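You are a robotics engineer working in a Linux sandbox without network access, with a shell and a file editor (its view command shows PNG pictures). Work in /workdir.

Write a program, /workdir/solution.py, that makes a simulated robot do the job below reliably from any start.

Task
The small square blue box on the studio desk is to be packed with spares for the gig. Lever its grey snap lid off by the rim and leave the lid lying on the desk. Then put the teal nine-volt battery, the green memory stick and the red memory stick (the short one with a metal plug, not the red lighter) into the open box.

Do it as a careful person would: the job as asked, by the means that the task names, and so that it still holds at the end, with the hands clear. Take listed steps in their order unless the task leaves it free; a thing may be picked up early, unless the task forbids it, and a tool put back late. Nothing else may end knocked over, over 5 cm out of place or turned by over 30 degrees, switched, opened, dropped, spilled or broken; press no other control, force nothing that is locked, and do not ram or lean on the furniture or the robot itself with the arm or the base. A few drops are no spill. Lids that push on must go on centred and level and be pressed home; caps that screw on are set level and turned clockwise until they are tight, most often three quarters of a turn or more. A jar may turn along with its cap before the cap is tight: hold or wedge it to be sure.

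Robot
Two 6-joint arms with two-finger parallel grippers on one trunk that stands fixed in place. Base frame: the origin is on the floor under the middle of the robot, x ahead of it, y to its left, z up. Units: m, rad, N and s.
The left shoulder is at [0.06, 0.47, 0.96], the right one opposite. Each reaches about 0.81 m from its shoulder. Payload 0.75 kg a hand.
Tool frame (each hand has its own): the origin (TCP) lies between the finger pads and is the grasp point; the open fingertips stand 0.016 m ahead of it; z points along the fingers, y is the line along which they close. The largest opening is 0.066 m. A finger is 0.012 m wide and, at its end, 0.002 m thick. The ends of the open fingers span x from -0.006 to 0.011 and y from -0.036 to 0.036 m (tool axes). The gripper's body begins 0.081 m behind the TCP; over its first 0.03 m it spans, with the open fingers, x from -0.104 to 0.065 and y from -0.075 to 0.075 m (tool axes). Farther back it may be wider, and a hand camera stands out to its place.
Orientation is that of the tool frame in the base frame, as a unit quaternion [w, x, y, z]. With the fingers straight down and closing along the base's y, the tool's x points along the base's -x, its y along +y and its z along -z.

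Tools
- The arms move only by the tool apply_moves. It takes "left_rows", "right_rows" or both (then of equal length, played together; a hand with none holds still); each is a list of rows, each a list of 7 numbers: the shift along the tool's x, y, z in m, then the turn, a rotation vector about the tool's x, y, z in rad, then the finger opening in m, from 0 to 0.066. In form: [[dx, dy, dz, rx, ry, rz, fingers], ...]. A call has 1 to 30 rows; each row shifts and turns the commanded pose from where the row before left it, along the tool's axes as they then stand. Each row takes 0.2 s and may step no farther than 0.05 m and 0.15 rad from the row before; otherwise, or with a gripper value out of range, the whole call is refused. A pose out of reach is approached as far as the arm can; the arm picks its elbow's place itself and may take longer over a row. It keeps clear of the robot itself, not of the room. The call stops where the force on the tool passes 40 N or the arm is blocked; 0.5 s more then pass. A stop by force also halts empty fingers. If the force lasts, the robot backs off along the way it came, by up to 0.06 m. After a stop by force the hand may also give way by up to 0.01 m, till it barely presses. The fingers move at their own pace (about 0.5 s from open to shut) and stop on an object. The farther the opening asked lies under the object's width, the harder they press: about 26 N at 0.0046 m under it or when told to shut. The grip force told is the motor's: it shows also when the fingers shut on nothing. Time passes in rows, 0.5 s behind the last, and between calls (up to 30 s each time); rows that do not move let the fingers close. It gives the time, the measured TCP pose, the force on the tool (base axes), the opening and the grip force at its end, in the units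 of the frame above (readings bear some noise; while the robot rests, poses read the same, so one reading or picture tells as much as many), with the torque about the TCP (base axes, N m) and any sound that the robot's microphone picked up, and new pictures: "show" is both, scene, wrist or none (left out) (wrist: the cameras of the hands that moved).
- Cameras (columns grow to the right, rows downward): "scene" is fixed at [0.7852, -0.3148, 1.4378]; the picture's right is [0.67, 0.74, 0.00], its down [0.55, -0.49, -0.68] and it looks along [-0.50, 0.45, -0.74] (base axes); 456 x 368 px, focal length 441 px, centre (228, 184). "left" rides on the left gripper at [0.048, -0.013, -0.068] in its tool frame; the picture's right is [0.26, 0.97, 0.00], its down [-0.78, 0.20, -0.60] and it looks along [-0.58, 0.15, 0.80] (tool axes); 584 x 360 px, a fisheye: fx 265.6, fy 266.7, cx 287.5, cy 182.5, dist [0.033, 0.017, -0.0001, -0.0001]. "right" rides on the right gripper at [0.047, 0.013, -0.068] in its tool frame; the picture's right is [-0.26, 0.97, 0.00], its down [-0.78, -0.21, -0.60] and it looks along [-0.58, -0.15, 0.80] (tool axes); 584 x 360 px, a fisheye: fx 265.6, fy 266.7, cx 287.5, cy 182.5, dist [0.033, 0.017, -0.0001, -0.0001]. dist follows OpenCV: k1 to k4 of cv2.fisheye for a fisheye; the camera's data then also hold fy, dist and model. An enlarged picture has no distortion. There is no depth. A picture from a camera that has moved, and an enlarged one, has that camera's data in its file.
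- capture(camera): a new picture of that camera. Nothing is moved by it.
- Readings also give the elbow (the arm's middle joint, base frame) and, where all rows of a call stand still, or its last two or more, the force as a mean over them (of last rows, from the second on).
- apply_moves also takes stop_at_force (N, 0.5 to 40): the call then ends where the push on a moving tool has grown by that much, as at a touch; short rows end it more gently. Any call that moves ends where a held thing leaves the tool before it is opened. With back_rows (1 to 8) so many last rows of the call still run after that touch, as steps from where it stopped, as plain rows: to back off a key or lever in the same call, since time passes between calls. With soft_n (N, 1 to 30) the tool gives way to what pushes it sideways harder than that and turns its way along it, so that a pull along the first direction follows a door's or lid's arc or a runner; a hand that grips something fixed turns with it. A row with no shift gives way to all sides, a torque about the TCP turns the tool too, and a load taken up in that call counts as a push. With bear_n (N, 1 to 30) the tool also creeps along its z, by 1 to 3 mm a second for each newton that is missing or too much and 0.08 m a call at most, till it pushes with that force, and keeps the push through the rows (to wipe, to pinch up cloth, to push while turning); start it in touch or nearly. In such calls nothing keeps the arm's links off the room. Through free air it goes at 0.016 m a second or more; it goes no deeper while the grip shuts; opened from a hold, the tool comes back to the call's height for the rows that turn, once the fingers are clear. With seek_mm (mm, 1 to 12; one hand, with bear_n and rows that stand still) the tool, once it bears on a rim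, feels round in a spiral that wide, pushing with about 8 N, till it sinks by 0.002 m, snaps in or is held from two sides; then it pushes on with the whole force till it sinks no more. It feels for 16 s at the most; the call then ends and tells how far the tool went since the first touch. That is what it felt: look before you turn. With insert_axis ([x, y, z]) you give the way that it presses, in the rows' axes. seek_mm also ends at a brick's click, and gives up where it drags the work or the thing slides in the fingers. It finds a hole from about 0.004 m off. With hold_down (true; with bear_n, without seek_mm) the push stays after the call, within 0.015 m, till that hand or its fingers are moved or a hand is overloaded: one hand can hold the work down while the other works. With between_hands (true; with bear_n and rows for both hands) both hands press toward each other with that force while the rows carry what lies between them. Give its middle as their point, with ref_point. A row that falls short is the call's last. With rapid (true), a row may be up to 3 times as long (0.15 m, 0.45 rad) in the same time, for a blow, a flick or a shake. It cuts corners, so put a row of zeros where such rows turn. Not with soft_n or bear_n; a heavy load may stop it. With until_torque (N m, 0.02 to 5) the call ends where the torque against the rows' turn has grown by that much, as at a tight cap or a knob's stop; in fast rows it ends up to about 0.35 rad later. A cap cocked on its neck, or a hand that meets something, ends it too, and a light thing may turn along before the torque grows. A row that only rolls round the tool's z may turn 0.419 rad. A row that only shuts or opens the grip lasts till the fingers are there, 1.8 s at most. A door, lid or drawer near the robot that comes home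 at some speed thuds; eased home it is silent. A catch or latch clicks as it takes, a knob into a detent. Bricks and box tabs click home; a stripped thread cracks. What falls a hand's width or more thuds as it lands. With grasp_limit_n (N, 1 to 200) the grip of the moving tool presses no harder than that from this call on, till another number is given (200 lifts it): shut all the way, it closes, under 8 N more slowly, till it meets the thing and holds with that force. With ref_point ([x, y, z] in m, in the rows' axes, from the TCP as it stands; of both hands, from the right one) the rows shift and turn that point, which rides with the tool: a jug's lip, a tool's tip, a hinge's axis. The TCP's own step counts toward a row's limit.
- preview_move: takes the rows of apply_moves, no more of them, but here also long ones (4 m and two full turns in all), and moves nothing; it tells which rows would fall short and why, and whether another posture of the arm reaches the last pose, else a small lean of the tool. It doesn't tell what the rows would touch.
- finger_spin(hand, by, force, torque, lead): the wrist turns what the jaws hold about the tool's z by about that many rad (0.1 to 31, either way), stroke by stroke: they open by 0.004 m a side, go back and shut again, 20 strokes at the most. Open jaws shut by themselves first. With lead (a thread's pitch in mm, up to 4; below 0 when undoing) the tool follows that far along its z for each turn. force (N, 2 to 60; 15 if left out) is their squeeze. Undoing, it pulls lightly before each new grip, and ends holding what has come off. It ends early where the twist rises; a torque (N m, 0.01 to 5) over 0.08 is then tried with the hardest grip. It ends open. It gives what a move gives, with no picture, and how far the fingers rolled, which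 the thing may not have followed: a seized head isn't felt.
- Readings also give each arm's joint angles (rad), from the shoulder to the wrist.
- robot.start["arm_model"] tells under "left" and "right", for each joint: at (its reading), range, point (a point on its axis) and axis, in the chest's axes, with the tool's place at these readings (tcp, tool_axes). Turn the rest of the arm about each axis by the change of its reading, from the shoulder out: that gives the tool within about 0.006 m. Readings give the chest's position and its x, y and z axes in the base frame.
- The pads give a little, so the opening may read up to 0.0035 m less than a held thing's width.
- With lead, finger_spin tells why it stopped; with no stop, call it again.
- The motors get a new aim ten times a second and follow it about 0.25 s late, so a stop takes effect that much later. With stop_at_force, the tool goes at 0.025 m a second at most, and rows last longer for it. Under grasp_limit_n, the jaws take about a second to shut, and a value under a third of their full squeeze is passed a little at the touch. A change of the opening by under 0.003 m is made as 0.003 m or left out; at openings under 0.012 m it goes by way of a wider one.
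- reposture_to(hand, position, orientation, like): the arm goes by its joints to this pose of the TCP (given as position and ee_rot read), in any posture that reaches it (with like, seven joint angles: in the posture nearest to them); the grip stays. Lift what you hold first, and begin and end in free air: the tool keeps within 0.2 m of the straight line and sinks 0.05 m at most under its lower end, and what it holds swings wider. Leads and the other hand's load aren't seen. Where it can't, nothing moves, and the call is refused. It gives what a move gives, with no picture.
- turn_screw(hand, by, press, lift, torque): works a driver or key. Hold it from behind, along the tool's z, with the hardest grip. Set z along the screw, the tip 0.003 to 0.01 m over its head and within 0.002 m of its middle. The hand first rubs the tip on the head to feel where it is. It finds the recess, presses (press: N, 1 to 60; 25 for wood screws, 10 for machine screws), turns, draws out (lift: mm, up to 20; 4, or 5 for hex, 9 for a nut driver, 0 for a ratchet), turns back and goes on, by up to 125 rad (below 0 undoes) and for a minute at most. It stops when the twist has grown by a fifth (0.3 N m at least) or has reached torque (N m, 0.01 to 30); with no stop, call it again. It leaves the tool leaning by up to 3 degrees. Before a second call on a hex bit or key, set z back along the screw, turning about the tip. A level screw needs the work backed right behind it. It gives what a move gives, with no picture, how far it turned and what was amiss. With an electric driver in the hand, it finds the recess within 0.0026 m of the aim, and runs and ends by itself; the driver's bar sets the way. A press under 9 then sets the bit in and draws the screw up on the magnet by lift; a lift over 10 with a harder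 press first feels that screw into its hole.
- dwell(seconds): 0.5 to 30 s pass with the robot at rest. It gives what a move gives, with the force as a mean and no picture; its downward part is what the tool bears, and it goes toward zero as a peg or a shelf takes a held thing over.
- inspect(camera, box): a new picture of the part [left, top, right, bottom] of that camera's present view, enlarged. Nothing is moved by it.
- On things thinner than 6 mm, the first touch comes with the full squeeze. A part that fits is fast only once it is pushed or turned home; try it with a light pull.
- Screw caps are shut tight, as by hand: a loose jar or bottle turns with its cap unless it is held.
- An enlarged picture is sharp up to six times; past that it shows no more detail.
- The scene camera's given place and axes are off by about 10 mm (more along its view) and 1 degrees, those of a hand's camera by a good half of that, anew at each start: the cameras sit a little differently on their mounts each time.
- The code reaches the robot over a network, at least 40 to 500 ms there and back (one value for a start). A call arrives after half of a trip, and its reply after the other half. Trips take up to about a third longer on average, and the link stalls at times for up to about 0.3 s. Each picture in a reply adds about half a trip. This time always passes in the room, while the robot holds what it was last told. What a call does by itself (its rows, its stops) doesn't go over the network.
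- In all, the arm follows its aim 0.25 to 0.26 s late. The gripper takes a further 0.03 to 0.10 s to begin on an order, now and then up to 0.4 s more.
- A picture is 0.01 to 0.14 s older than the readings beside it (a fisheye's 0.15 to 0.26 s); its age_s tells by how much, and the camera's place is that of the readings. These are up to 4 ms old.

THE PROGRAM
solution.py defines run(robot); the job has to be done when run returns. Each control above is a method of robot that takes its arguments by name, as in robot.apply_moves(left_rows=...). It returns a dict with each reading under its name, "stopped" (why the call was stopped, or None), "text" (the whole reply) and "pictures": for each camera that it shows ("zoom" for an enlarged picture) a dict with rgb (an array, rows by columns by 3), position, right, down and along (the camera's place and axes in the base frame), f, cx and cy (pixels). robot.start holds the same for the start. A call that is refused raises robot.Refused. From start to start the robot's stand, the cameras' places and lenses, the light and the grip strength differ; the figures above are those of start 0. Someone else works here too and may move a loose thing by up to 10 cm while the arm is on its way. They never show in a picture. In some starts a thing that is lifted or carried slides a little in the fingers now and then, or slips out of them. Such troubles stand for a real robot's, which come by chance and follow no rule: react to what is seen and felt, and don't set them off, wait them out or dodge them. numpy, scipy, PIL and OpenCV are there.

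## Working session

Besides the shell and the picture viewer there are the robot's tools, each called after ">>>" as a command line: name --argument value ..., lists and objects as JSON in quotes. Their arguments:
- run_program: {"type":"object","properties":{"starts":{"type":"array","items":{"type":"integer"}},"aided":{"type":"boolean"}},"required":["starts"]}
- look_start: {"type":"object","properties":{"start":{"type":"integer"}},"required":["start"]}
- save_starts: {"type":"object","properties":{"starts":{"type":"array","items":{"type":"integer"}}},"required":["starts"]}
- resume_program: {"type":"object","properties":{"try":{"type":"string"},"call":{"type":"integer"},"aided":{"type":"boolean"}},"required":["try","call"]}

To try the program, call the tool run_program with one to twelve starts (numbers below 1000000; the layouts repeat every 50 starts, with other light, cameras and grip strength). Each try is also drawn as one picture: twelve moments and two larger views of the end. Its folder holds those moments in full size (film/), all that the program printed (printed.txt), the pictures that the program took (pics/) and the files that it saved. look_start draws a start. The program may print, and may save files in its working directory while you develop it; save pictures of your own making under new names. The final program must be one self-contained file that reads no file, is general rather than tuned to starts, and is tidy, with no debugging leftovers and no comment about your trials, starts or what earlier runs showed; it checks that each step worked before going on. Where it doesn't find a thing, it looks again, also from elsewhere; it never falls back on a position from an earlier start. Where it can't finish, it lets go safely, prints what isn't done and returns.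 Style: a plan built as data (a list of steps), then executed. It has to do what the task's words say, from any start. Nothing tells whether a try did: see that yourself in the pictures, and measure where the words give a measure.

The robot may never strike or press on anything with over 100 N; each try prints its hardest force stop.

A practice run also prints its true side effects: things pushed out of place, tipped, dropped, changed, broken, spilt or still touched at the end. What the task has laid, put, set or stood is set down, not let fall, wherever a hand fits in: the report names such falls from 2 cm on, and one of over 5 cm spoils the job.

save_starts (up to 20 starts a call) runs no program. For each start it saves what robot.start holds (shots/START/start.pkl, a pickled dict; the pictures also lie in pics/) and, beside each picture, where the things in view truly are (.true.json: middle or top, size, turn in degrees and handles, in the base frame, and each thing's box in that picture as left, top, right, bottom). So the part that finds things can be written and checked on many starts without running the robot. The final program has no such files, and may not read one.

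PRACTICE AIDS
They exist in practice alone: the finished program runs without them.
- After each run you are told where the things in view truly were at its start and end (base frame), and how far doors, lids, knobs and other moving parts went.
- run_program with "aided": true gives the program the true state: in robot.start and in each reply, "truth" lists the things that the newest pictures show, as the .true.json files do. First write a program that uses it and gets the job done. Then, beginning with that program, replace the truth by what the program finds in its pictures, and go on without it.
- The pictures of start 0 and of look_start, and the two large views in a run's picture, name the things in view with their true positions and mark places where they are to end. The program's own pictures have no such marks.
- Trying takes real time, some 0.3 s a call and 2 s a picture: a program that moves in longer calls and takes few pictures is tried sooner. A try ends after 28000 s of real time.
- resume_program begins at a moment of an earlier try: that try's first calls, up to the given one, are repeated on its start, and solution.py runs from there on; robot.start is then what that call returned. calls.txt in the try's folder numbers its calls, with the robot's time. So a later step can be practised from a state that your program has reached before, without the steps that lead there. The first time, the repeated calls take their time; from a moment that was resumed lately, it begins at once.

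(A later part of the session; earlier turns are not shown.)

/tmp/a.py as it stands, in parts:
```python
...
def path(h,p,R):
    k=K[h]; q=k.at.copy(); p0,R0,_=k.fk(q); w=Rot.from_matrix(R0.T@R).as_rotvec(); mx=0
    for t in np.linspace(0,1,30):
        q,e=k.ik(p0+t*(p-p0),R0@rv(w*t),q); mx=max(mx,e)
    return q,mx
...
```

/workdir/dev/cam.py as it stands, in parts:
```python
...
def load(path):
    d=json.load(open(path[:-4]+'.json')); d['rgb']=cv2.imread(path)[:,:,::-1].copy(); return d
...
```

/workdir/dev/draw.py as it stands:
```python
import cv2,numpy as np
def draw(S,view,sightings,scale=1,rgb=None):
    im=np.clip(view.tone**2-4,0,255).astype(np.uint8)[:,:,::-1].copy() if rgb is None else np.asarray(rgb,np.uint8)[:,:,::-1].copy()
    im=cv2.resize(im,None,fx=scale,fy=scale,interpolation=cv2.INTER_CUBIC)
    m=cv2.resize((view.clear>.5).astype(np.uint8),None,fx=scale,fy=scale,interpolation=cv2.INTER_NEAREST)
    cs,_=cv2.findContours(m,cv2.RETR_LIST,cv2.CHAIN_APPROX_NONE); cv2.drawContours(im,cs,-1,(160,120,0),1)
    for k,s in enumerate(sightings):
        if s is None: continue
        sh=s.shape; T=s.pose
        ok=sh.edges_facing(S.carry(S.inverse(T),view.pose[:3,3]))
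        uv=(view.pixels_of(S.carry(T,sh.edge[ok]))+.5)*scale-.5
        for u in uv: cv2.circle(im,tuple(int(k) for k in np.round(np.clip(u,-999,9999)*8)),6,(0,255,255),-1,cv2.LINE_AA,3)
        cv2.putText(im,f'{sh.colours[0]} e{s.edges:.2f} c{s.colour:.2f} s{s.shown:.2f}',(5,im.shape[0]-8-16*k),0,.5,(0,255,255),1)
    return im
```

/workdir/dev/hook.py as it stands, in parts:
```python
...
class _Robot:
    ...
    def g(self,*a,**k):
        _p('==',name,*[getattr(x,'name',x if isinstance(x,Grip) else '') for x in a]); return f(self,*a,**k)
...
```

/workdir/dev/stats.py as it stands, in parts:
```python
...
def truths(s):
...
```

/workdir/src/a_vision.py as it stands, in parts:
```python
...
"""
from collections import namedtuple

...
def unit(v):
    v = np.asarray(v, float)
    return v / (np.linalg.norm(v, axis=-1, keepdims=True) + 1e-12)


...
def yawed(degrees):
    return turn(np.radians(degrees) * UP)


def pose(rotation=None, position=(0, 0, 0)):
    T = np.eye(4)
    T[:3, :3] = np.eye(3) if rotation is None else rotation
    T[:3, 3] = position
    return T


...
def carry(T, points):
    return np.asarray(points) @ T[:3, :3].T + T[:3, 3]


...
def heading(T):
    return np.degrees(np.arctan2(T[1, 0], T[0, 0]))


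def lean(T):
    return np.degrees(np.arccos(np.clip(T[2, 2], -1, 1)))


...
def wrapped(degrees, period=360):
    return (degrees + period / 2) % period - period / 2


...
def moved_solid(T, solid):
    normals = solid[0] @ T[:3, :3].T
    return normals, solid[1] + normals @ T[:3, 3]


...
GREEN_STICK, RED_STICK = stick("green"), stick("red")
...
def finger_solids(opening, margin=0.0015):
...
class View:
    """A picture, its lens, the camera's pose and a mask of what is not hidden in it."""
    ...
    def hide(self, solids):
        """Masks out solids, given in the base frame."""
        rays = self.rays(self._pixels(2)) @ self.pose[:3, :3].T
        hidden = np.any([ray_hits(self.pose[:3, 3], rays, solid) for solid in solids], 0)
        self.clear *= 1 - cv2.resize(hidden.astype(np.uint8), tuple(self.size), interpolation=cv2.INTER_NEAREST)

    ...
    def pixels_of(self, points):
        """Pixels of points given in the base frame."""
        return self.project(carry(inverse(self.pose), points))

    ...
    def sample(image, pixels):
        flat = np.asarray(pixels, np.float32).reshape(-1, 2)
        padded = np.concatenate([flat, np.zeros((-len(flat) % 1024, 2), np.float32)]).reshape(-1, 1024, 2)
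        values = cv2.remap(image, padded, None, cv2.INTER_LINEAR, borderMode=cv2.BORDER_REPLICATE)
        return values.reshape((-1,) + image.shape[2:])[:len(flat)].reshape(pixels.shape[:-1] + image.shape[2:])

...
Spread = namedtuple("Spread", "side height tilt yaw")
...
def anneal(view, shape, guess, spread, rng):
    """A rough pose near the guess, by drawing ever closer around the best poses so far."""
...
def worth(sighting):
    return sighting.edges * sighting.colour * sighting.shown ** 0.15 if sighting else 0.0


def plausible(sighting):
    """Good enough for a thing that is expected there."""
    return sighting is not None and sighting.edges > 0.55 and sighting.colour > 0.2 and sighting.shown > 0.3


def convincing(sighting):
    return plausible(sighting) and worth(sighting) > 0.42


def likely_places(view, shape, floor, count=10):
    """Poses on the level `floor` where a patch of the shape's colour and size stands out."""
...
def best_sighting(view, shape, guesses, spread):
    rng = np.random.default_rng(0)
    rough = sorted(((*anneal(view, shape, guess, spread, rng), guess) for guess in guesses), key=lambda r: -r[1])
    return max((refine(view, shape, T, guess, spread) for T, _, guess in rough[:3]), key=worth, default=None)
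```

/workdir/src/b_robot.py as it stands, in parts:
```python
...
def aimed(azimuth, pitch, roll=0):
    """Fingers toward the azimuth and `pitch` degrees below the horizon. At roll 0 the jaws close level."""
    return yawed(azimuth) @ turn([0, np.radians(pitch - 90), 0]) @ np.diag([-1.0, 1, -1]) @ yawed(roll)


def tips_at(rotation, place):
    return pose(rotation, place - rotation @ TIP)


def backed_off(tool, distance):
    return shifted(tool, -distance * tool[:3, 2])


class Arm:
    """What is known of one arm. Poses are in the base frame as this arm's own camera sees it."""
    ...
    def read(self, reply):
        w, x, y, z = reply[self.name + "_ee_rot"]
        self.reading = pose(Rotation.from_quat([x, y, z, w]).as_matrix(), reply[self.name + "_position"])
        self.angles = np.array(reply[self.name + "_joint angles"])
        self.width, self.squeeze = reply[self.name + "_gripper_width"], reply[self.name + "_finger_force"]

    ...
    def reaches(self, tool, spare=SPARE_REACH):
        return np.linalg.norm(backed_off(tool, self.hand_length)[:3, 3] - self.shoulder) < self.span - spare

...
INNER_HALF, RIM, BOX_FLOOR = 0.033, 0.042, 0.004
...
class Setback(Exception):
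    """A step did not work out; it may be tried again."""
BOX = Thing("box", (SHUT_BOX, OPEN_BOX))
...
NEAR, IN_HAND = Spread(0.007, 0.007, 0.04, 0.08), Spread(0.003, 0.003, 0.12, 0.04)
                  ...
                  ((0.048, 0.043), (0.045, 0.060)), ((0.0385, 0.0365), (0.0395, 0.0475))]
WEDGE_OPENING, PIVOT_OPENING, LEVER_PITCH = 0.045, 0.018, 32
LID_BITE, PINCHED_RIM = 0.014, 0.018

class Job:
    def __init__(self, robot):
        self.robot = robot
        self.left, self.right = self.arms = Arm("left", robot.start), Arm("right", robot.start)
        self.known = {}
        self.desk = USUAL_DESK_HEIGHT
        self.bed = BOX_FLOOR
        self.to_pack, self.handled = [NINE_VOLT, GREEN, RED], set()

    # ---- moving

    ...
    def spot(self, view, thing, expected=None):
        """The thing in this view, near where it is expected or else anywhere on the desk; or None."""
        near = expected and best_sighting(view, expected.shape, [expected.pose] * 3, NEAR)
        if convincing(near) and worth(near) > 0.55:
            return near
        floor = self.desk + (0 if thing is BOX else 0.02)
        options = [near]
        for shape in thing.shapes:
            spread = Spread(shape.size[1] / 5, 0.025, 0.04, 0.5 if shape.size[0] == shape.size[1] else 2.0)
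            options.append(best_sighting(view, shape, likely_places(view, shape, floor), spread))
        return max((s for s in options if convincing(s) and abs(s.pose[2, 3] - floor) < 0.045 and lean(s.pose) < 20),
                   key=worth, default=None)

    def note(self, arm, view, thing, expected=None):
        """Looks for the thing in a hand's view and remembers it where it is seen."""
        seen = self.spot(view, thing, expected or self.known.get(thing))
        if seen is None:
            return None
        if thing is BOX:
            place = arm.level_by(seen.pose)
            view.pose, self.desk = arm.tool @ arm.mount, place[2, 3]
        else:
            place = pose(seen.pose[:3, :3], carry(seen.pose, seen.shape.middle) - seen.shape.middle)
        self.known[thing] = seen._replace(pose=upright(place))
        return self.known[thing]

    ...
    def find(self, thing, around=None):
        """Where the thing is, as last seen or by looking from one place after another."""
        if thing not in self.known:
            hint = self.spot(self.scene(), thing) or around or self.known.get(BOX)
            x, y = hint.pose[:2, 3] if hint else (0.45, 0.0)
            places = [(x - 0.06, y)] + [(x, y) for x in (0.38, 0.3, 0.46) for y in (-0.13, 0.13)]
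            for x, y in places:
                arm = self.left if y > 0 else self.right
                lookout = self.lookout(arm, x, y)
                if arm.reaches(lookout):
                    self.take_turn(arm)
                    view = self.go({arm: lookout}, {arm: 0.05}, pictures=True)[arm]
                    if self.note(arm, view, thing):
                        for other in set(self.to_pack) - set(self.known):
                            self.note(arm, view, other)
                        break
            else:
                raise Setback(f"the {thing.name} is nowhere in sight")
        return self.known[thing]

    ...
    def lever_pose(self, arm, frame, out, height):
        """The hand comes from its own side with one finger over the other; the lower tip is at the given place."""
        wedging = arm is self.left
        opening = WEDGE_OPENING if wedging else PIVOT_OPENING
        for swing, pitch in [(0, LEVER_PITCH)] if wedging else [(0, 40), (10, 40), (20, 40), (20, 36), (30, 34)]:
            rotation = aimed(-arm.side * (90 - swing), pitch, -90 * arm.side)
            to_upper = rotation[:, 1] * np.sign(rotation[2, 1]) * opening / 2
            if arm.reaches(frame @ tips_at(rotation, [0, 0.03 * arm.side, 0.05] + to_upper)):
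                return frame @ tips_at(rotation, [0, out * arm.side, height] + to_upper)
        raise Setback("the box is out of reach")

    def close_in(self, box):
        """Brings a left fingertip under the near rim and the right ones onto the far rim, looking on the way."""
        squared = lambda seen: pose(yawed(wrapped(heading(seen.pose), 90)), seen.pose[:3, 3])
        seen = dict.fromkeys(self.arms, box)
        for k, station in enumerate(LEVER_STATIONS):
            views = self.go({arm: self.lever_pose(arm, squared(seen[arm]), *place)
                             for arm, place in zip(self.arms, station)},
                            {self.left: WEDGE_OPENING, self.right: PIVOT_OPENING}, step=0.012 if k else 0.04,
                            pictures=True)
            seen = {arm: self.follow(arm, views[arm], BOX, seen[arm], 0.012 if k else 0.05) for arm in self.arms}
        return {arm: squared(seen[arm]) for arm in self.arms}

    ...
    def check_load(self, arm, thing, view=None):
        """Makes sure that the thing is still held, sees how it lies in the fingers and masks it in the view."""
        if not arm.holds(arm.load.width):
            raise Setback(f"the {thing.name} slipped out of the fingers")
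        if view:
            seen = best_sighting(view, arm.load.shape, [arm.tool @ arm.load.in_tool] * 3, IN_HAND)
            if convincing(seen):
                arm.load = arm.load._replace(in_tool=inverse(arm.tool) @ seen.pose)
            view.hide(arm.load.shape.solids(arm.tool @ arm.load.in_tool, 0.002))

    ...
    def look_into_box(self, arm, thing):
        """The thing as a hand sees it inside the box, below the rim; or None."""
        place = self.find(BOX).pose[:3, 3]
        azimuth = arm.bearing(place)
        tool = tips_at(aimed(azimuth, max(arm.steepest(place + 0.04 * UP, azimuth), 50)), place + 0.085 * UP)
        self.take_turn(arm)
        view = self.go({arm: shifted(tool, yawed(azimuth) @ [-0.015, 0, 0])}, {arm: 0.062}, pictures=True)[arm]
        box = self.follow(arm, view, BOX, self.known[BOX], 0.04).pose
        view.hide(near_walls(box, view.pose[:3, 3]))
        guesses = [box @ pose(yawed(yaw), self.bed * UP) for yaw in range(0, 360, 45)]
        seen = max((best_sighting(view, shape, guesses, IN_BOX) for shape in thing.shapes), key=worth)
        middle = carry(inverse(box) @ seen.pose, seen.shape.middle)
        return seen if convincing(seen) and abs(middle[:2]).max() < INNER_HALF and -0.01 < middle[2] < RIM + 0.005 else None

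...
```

```bash
cd /workdir; cat > dev/one.py <<'EOF'
import sys; sys.path.insert(0,'/workdir/dev')
from bench import *
np.set_printoptions(precision=2,suppress=True,linewidth=200)
for s,cam in ((2,'right'),(31,'right'),(33,'right'),(8,'scene'),(36,'scene')):
    st=pickle.load(open(f'/workdir/shots/{s}/start.pkl','rb')); tr=truths(s)['red']; v=View(st['pictures'][cam]); sh=RED_STICK
    if cam!='scene':
        q=st[cam+'_ee_rot']; H=pose(Rotation.from_quat(q[1:]+q[:1]).as_matrix(),st[cam+'_position']); v.hide([moved_solid(H,x) for x in finger_solids(0.066,0.004)])
    G=likely_places(v,sh,.77); sp=Spread(sh.size[1]/5,0.025,0.04,2.0); rng=np.random.default_rng(0)
    print(s,cam,[int(np.linalg.norm(np.cross(g[:3,3]-tr,unit(tr-v.pose[:3,3])))*1e3) for g in G],[round(anneal(v,sh,g,sp,rng)[1],2) for g in G])
    r=best_sighting(v,sh,[pose(None,tr)]*6,Spread(.012,.015,.04,.1)); T=r.pose
    print('   true fit',round(r.edges,2),round(r.colour,2),*[np.array([v.sample(c,v.pixels_of(carry(T,p)[None]))[0] for c in v.hue]) for p in ([-.006,0,.008],[.02,0,.006],[0,.025,0])],anneal(v,sh,T,Spread(.001,.002,.01,.02),rng)[1].round(2))
EOF
python3 dev/one.py
```

```text
2 right [83, 121, 97, 17, 218, 300, 28, 300, 236, 91] [np.float64(0.85), np.float64(0.86), np.float64(0.82), np.float64(0.8), np.float64(0.75), np.float64(0.75), np.float64(0.72), np.float64(0.63), np.float64(0.79), np.float64(0.79)]
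   true fit 0.72 0.61 [  0.51  -0.03 186.6 ] [  0.    -0.   254.61] [  0.46  -0.07 192.49] 0.94
31 right [126, 127, 279, 215, 339, 321, 75, 205, 64, 364] [np.float64(0.8), np.float64(0.82), np.float64(0.67), np.float64(0.78), np.float64(0.92), np.float64(0.64), np.float64(0.8), np.float64(0.7), np.float64(0.71), np.float64(0.85)]
   true fit 0.72 0.46 [  0.87  -0.05 128.53] [  0.37  -0.1  171.95] [  0.83  -0.11 132.96] 0.82
33 right [115, 79, 269, 37, 31, 271, 94, 201, 298, 138] [np.float64(0.88), np.float64(0.84), np.float64(0.72), np.float64(0.72), np.float64(0.71), np.float64(0.63), np.float64(0.73), np.float64(0.72), np.float64(0.68), np.float64(0.73)]
   true fit 0.81 0.52 [  0.43   0.01 193.74] [  0.09   0.   239.97] [  0.61  -0.05 176.78] 0.78
8 scene [86, 36, 68, 152, 127, 233, 186, 255, 82, 163] [np.float64(0.96), np.float64(0.96), np.float64(1.0), np.float64(1.05), np.float64(0.99), np.float64(1.04), np.float64(1.01), np.float64(1.23), np.float64(0.86), np.float64(1.0)]
   true fit 0.84 0.55 [  0.45  -0.08 194.9 ] [  0.06  -0.01 236.38] [  0.63  -0.13 172.28] 1.08
36 scene [338, 127, 9, 105, 30, 55, 199, 242, 212, 261] [np.float64(0.94), np.float64(0.89), np.float64(1.12), np.float64(0.89), np.float64(0.81), np.float64(0.7), np.float64(0.76), np.float64(0.72), np.float64(0.73), np.float64(0.68)]
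   true fit 0.82 0.57 [  0.69   0.01 166.66] [  0.04   0.   244.  ] [  0.43  -0.01 193.78] 1.13
```

```bash
cd /workdir; cat > dev/t_lever.py <<'EOF'
import pickle
exec(open('src/a_vision.py').read()+open('src/b_robot.py').read())
st=pickle.load(open('shots/5/start.pkl','rb')); L,R=Arm('left',st),Arm('right',st)
for c in [(0.49,0.13),(0.49,0.08),(0.44,0.13),(0.44,0.08),(0.54,0.18)]:
    out=''
    for swing,pitch in [(0,40),(10,40),(20,40),(30,40),(0,34),(10,34),(20,34),(30,34)]:
        rot=aimed(90-swing,pitch,90); up=rot[:,1]*np.sign(rot[2,1])*.009
        T=tips_at(rot,np.array([c[0]+.01,c[1]-.03,.80])+up); out+=f' {swing},{pitch}:{(R.span-np.linalg.norm(backed_off(T,R.hand_length)[:3,3]-R.shoulder))*1e3:.0f}'
    print(c,out)
print(R.span,R.hand_length)
EOF
python3 dev/t_lever.py; ls runs | grep start1
```

```text
(0.49, 0.13)  0,40:2 10,40:21 20,40:35 30,40:43 0,34:11 10,34:32 20,34:47 30,34:56
(0.49, 0.08)  0,40:35 10,40:55 20,40:70 30,40:80 0,34:43 10,34:65 20,34:82 30,34:93
(0.44, 0.13)  0,40:38 10,40:55 20,40:67 30,40:74 0,34:47 10,34:67 20,34:80 30,34:87
(0.44, 0.08)  0,40:73 10,40:92 20,40:105 30,40:113 0,34:82 10,34:102 20,34:118 30,34:127
(0.54, 0.18)  0,40:-68 10,40:-50 20,40:-36 30,40:-27 0,34:-59 10,34:-39 20,34:-23 30,34:-14
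0.6058744187020539 0.19971394543196025
002_start1
040_start1
```

```bash
cd /workdir; python3 - <<'EOF'
p='src/b_robot.py'; s=open(p).read()
def rep(a,b):
    global s
    assert s.count(a)==1,(s.count(a),a)
    s=s.replace(a,b)
def between(a,b,new):
    global s
    i=s.index(a); j=s.index(b,i); s=s[:i]+new+s[j:]
between("        wedging = arm is self.left\n","        seen = dict.fromkeys(self.arms, box)",'''        opening, swing, pitch = (WEDGE_OPENING, 0, LEVER_PITCH) if arm is self.left else (PUSH_OPENING, self.swing, PUSH_PITCH)
        rotation = aimed(-arm.side * (90 - swing), pitch, -90 * arm.side)
        to_upper = rotation[:, 1] * np.sign(rotation[2, 1]) * opening / 2
        return frame @ tips_at(rotation, [0, out * arm.side, height] + to_upper)

    def close_in(self, box):
        """Brings a left fingertip under the near rim and the right ones onto the far rim, looking on the way."""
        for self.swing in range(0, 36, 5):
            if self.right.reaches(self.lever_pose(self.right, squared(box), 0.03, 0.05), 0.075):
                break
        if not all(arm.reaches(self.lever_pose(arm, squared(box), 0.03, 0.05), 0.02) for arm in self.arms):
            raise Setback("the box is out of reach")
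''')
s=s.replace("PIVOT_OPENING","PUSH_OPENING")
rep("WEDGE_OPENING, PUSH_OPENING, LEVER_PITCH = 0.045, 0.018, 32","WEDGE_OPENING, LEVER_PITCH = 0.045, 32\nPUSH_OPENING, PUSH_PITCH = 0.018, 40")
rep("class Job:",'''def squared(box):
    """The box's pose, turned by quarter turns to lie as nearly along the base's axes as it can."""
    return pose(yawed(wrapped(heading(box.pose), 90)), box.pose[:3, 3])


class Job:''')
rep("        self.bed = BOX_FLOOR\n","        self.bed = BOX_FLOOR\n        self.swing = 0\n        self.searches = Counter()\n")
between("        near = expected and best_sighting","    def note(self",'''        near = expected and best_sighting(view, expected.shape, [expected.pose] * 3, NEAR)
        options = [near] if plausible(near) else []
        if not options or worth(near) < 0.55:
            floor = self.desk + (0 if thing is BOX else 0.02)
            for shape in thing.shapes:
                spread = Spread(shape.size[1] / 5, 0.025, 0.04, 0.5 if shape.size[0] == shape.size[1] else 2.0)
                seen = best_sighting(view, shape, likely_places(view, shape, floor), spread)
                if convincing(seen) and abs(seen.pose[2, 3] - floor) < 0.045 and lean(seen.pose) < 20:
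                    options.append(seen)
        return max(options, key=worth, default=None)

''')
between("            places = [(x - 0.06, y)]","                arm = self.left if y > 0",'''            places = [(x - 0.06, y), (x - 0.1, -y)] + [(x, y) for x in (0.38, 0.3, 0.46) for y in (-0.13, 0.13)]
            self.searches[thing] += 1
            for x, y in np.roll(places, -(self.searches[thing] // 3), axis=0):
''')
rep("            if convincing(seen):\n                arm.load","            if plausible(seen):\n                arm.load")
rep("return seen if convincing(seen) and abs(middle","return seen if plausible(seen) and abs(middle")
open(p,'w').write(s)
p='src/a_vision.py'; s=open(p).read()
rep("from collections import namedtuple","from collections import Counter, namedtuple")
open(p,'w').write(s)
EOF
./build.sh
```

```text
1229 solution.py
```

>>> run_program --starts '[1,0,3]' --aided true

```text
start 1: the program ran to its end; ended at 162 s after 67 calls; force stops 0; side effects: none; picture: runs/041_start1/film.png
truly, at the start (base frame, m): ear plug box middle [0.49, 0.13, 0.771], turned -90.0 degrees; nine volt battery middle [0.53, -0.09, 0.792], turned -90.0 degrees; memory stick middle [0.476, -0.03, 0.787], turned -90.0 degrees; memory stick middle [0.566, -0.02, 0.787], turned -90.0 degrees; ear plug box lid middle [0.49, 0.13, 0.803], turned -90.0 degrees; laptop lid middle [0.526, -0.141, 0.78], turned to -0.0 degrees (shut 0.0, open 103.0); laptop middle [0.533, -0.141, 0.761], turned -86.0 degrees; video adapter middle [0.62, 0.165, 0.755], turned 76.0 degrees; white adapter lead middle [0.565, 0.077, 0.759]; usb plug middle [0.566, 0.07, 0.754], turned 80.0 degrees; loose usb cable middle [0.659, 0.182, 0.755]; usb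 plug middle [0.677, 0.316, 0.754], turned -62.0 degrees; first f key middle [0.514, -0.474, 0.856], turned to -0.0 degrees (shut 0.0, open 4.0); red keyboard octave down button middle [0.625, -0.421, 0.88], slid to -0.0 (shut 0.0, open 0.002); first f sharp key middle [0.534, -0.486, 0.865], turned to -0.0 degrees (shut 0.0, open 6.0); loose audio cable middle [0.752, 0.159, 0.763]
truly, at the end (base frame, m): ear plug box middle [0.519, 0.112, 0.771], turned -95.0 degrees; nine volt battery middle [0.53, -0.09, 0.792], turned -90.0 degrees; memory stick middle [0.476, -0.03, 0.787], turned -90.0 degrees; memory stick middle [0.566, -0.02, 0.787], turned -90.0 degrees; ear plug box lid middle [0.519, 0.111, 0.804], turned -149.0 degrees; laptop lid middle [0.526, -0.141, 0.78], turned to -0.0 degrees (shut 0.0, open 103.0); first b key middle [0.515, -0.544, 0.856], turned to -0.0 degrees (shut 0.0, open 4.0); first a sharp key middle [0.534, -0.531, 0.865], turned to -0.0 degrees (shut 0.0, open 6.0); red keyboard octave down button middle [0.625, -0.421, 0.88], slid to -0.0 (shut 0.0, open 0.002); second c key middle [0.515, -0.564, 0.856], turned to -0.0 degrees (shut 0.0, open 4.0); laptop middle [0.533, -0.141, 0.761], turned -86.0 degrees; red keyboard arp button middle [0.625, -0.451, 0.88], slid to -0.0 (shut 0.0, open 0.002); second c sharp key middle [0.535, -0.576, 0.865], turned to -0.0 degrees (shut 0.0, open 6.0); second d sharp key middle [0.535, -0.599, 0.865], turned to -0.0 degrees (shut 0.0, open 6.0); second f key middle [0.516, -0.631, 0.856], turned to -0.0 degrees (shut 0.0, open 4.0); white adapter lead middle [0.565, 0.077, 0.759]
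truly, parts that move: laptop lid turns from 0 (shut) to 103 (open) degrees: -0 at the start, -0 to -0 on the way, -0 at the end; first f key turns from 0 (shut) to 4 (open) degrees: -0 at the start, -0 to -0 on the way, -0 at the end; red keyboard octave down button slides from 0 (shut) to 2 (open) mm: -0 at the start, -0 to -0 on the way, -0 at the end; first f sharp key turns from 0 (shut) to 6 (open) degrees: -0 at the start, -0 to -0 on the way, -0 at the end; red keyboard octave up button slides from 0 (shut) to 2 (open) mm: -0 at the start, -0 to -0 on the way, -0 at the end; red keyboard cutoff knob turns from 0 (shut) to 270 (open) degrees: 108 at the start, 108 to 108 on the way, 108 at the end; kick fader slides from 0 (shut) to 80 (open) mm: -0 at the start, -0 to -0 on the way, -0 at the end; snare fader slides from 0 (shut) to 80 (open) mm: -0 at the start, -0 to -0 on the way, -0 at the end
lever the lid off and lay it on the desk: the lid's snap did not let go
lever the lid off and lay it on the desk: the box is not where it was
lever the lid off and lay it on the desk: the box is not where it was
lever the lid off and lay it on the desk: the lid slipped out of the fingers
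lever the lid off and lay it on the desk: the box is not where it was
Not done: lever the lid off and lay it on the desk; put the battery into the box; put the green memory stick into the box; put the red memory stick into the box

start 0: the program ran to its end; ended at 345 s after 184 calls; force stops 1, the hardest at 40 N; side effects: stick on the floor; picture: runs/041_start0/film.png
truly, at the start (base frame, m): ear plug box middle [0.49, 0.08, 0.771], turned -90.0 degrees; nine volt battery middle [0.53, -0.14, 0.792], turned -90.0 degrees; memory stick middle [0.476, -0.08, 0.787], turned -90.0 degrees; memory stick middle [0.566, -0.07, 0.787], turned -90.0 degrees; ear plug box lid middle [0.49, 0.08, 0.803], turned -90.0 degrees; laptop lid middle [0.526, -0.191, 0.78], turned to -0.0 degrees (shut 0.0, open 103.0); laptop middle [0.533, -0.191, 0.761], turned -86.0 degrees; white adapter lead middle [0.565, 0.027, 0.759]; usb plug middle [0.566, 0.02, 0.754], turned 80.0 degrees; jack plug middle [0.622, 0.006, 0.754], turned 13.0 degrees; video adapter middle [0.62, 0.115, 0.755], turned 76.0 degrees; usb plug middle [0.674, -0.019, 0.754], turned 38.0 degrees; loose usb cable middle [0.66, 0.131, 0.755]; kick fader middle [0.464, -0.498, 0.815], slid to -0.0 (shut 0.0, open 0.08)
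truly, at the end (base frame, m): ear plug box middle [0.489, 0.078, 0.771], turned -89.0 degrees; nine volt battery middle [0.494, 0.078, 0.762], turned -180.0 degrees; memory stick middle [0.477, -0.079, 0.787], turned -88.0 degrees; memory stick middle [0.213, -0.266, 0.004], turned -16.0 degrees; ear plug box lid middle [0.463, 0.212, 0.761], turned 84.0 degrees; laptop lid middle [0.526, -0.191, 0.78], turned to -0.0 degrees (shut 0.0, open 103.0); first f key middle [0.514, -0.524, 0.856], turned to -0.0 degrees (shut 0.0, open 4.0); laptop middle [0.533, -0.191, 0.761], turned -86.0 degrees; first g key middle [0.51, -0.548, 0.855], turned to -0.0 degrees (shut 0.0, open 4.0); first a key middle [0.51, -0.57, 0.855], turned to -0.0 degrees (shut 0.0, open 4.0); first g sharp key middle [0.534, -0.559, 0.865], turned to -0.0 degrees (shut 0.0, open 6.0); red keyboard octave down button middle [0.625, -0.471, 0.88], slid to -0.0 (shut 0.0, open 0.002); first a sharp key middle [0.534, -0.581, 0.865], turned to -0.0 degrees (shut 0.0, open 6.0); first b key middle [0.515, -0.594, 0.856], turned to -0.0 degrees (shut 0.0, open 4.0); red keyboard arp button middle [0.625, -0.501, 0.88], slid to -0.0 (shut 0.0, open 0.002); second c key middle [0.515, -0.614, 0.856], turned to -0.0 degrees (shut 0.0, open 4.0)
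truly, parts that move: laptop lid turns from 0 (shut) to 103 (open) degrees: -0 at the start, -0 to -0 on the way, -0 at the end; kick fader slides from 0 (shut) to 80 (open) mm: -0 at the start, -0 to -0 on the way, -0 at the end; hats fader slides from 0 (shut) to 80 (open) mm: -0 at the start, -0 to -0 on the way, -0 at the end; first a key turns from 0 (shut) to 4 (open) degrees: -0 at the start, -0 to -0 on the way, -0 at the end; red keyboard octave down button slides from 0 (shut) to 2 (open) mm: -0 at the start, -0 to -0 on the way, -0 at the end; bass fader slides from 0 (shut) to 80 (open) mm: -0 at the start, -0 to -0 on the way, -0 at the end; first b key turns from 0 (shut) to 4 (open) degrees: -0 at the start, -0 to -0 on the way, -0 at the end; red keyboard arp button slides from 0 (shut) to 2 (open) mm: -0 at the start, -0 to -0 on the way, -0 at the end
lever the lid off and lay it on the desk: the lid is not lying on the desk
put the battery into the box: the battery has moved
put the battery into the box: the battery has moved
put the battery into the box: the battery has moved
put the battery into the box: the battery has moved
put the green memory stick into the box: stopped in row 1 (right hand): the force on the tool passed its limit at 40 N (the readings are from after the stop); the commanded pose is now the measured one
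put the green memory stick into the box: the green memory stick is not where it was
put the green memory stick into the box: the green memory stick is nowhere in sight
put the green memory stick into the box: the green memory stick is nowhere in sight
put the green memory stick into the box: the green memory stick is nowhere in sight
Not done: put the green memory stick into the box; put the red memory stick into the box

start 3: the program ran to its end; ended at 316 s after 177 calls; force stops 0; side effects: none; picture: runs/041_start3/film.png
truly, at the start (base frame, m): ear plug box middle [0.44, 0.13, 0.771], turned -90.0 degrees; nine volt battery middle [0.48, -0.09, 0.792], turned -90.0 degrees; memory stick middle [0.426, -0.03, 0.787], turned -90.0 degrees; memory stick middle [0.516, -0.02, 0.787], turned -90.0 degrees; laptop lid middle [0.476, -0.141, 0.78], turned to -0.0 degrees (shut 0.0, open 103.0); laptop middle [0.483, -0.141, 0.761], turned -86.0 degrees; ear plug box lid middle [0.44, 0.13, 0.803], turned -90.0 degrees; usb plug middle [0.627, 0.316, 0.754], turned -62.0 degrees; video adapter middle [0.57, 0.165, 0.755], turned 76.0 degrees; loose usb cable middle [0.609, 0.182, 0.755]; white adapter lead middle [0.515, 0.077, 0.759]; usb plug middle [0.516, 0.07, 0.754], turned 80.0 degrees; jack plug middle [0.572, 0.056, 0.754], turned 13.0 degrees; loose audio cable middle [0.702, 0.159, 0.763]; usb plug middle [0.624, 0.031, 0.754], turned 38.0 degrees; kick fader middle [0.414, -0.448, 0.815], slid to -0.0 (shut 0.0, open 0.08)
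truly, at the end (base frame, m): ear plug box middle [0.439, 0.123, 0.771], turned -88.0 degrees; nine volt battery middle [0.441, 0.122, 0.762], turned -88.0 degrees; memory stick middle [0.442, 0.124, 0.783], turned -127.0 degrees; memory stick middle [0.439, 0.123, 0.775], turned -129.0 degrees; kick fader middle [0.414, -0.448, 0.815], slid to -0.0 (shut 0.0, open 0.08); ear plug box lid middle [0.451, 0.253, 0.761], turned -92.0 degrees; first f key middle [0.464, -0.474, 0.856], turned to -0.0 degrees (shut 0.0, open 4.0); snare fader middle [0.414, -0.483, 0.815], slid to -0.0 (shut 0.0, open 0.08); first g key middle [0.46, -0.498, 0.855], turned to -0.0 degrees (shut 0.0, open 4.0); first f sharp key middle [0.484, -0.486, 0.865], turned to -0.0 degrees (shut 0.0, open 6.0); hats fader middle [0.414, -0.517, 0.815], slid to -0.0 (shut 0.0, open 0.08); first a key middle [0.46, -0.52, 0.855], turned to -0.0 degrees (shut 0.0, open 4.0); first g sharp key middle [0.484, -0.509, 0.865], turned to -0.0 degrees (shut 0.0, open 6.0); laptop lid middle [0.476, -0.141, 0.78], turned to -0.0 degrees (shut 0.0, open 103.0); first a sharp key middle [0.484, -0.531, 0.865], turned to -0.0 degrees (shut 0.0, open 6.0); first b key middle [0.465, -0.544, 0.856], turned to -0.0 degrees (shut 0.0, open 4.0)
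truly, parts that move: laptop lid turns from 0 (shut) to 103 (open) degrees: -0 at the start, -0 to -0 on the way, -0 at the end; kick fader slides from 0 (shut) to 80 (open) mm: -0 at the start, -0 to -0 on the way, -0 at the end; first f key turns from 0 (shut) to 4 (open) degrees: -0 at the start, -0 to -0 on the way, -0 at the end; snare fader slides from 0 (shut) to 80 (open) mm: -0 at the start, -0 to -0 on the way, -0 at the end; first g key turns from 0 (shut) to 4 (open) degrees: -0 at the start, -0 to -0 on the way, -0 at the end; first f sharp key turns from 0 (shut) to 6 (open) degrees: -0 at the start, -0 to -0 on the way, -0 at the end; hats fader slides from 0 (shut) to 80 (open) mm: -0 at the start, -0 to -0 on the way, -0 at the end; first a key turns from 0 (shut) to 4 (open) degrees: -0 at the start, -0 to -0 on the way, -0 at the end
put the battery into the box: the battery has moved
put the red memory stick into the box: the box has moved
put the red memory stick into the box: the box has moved
Done.
```

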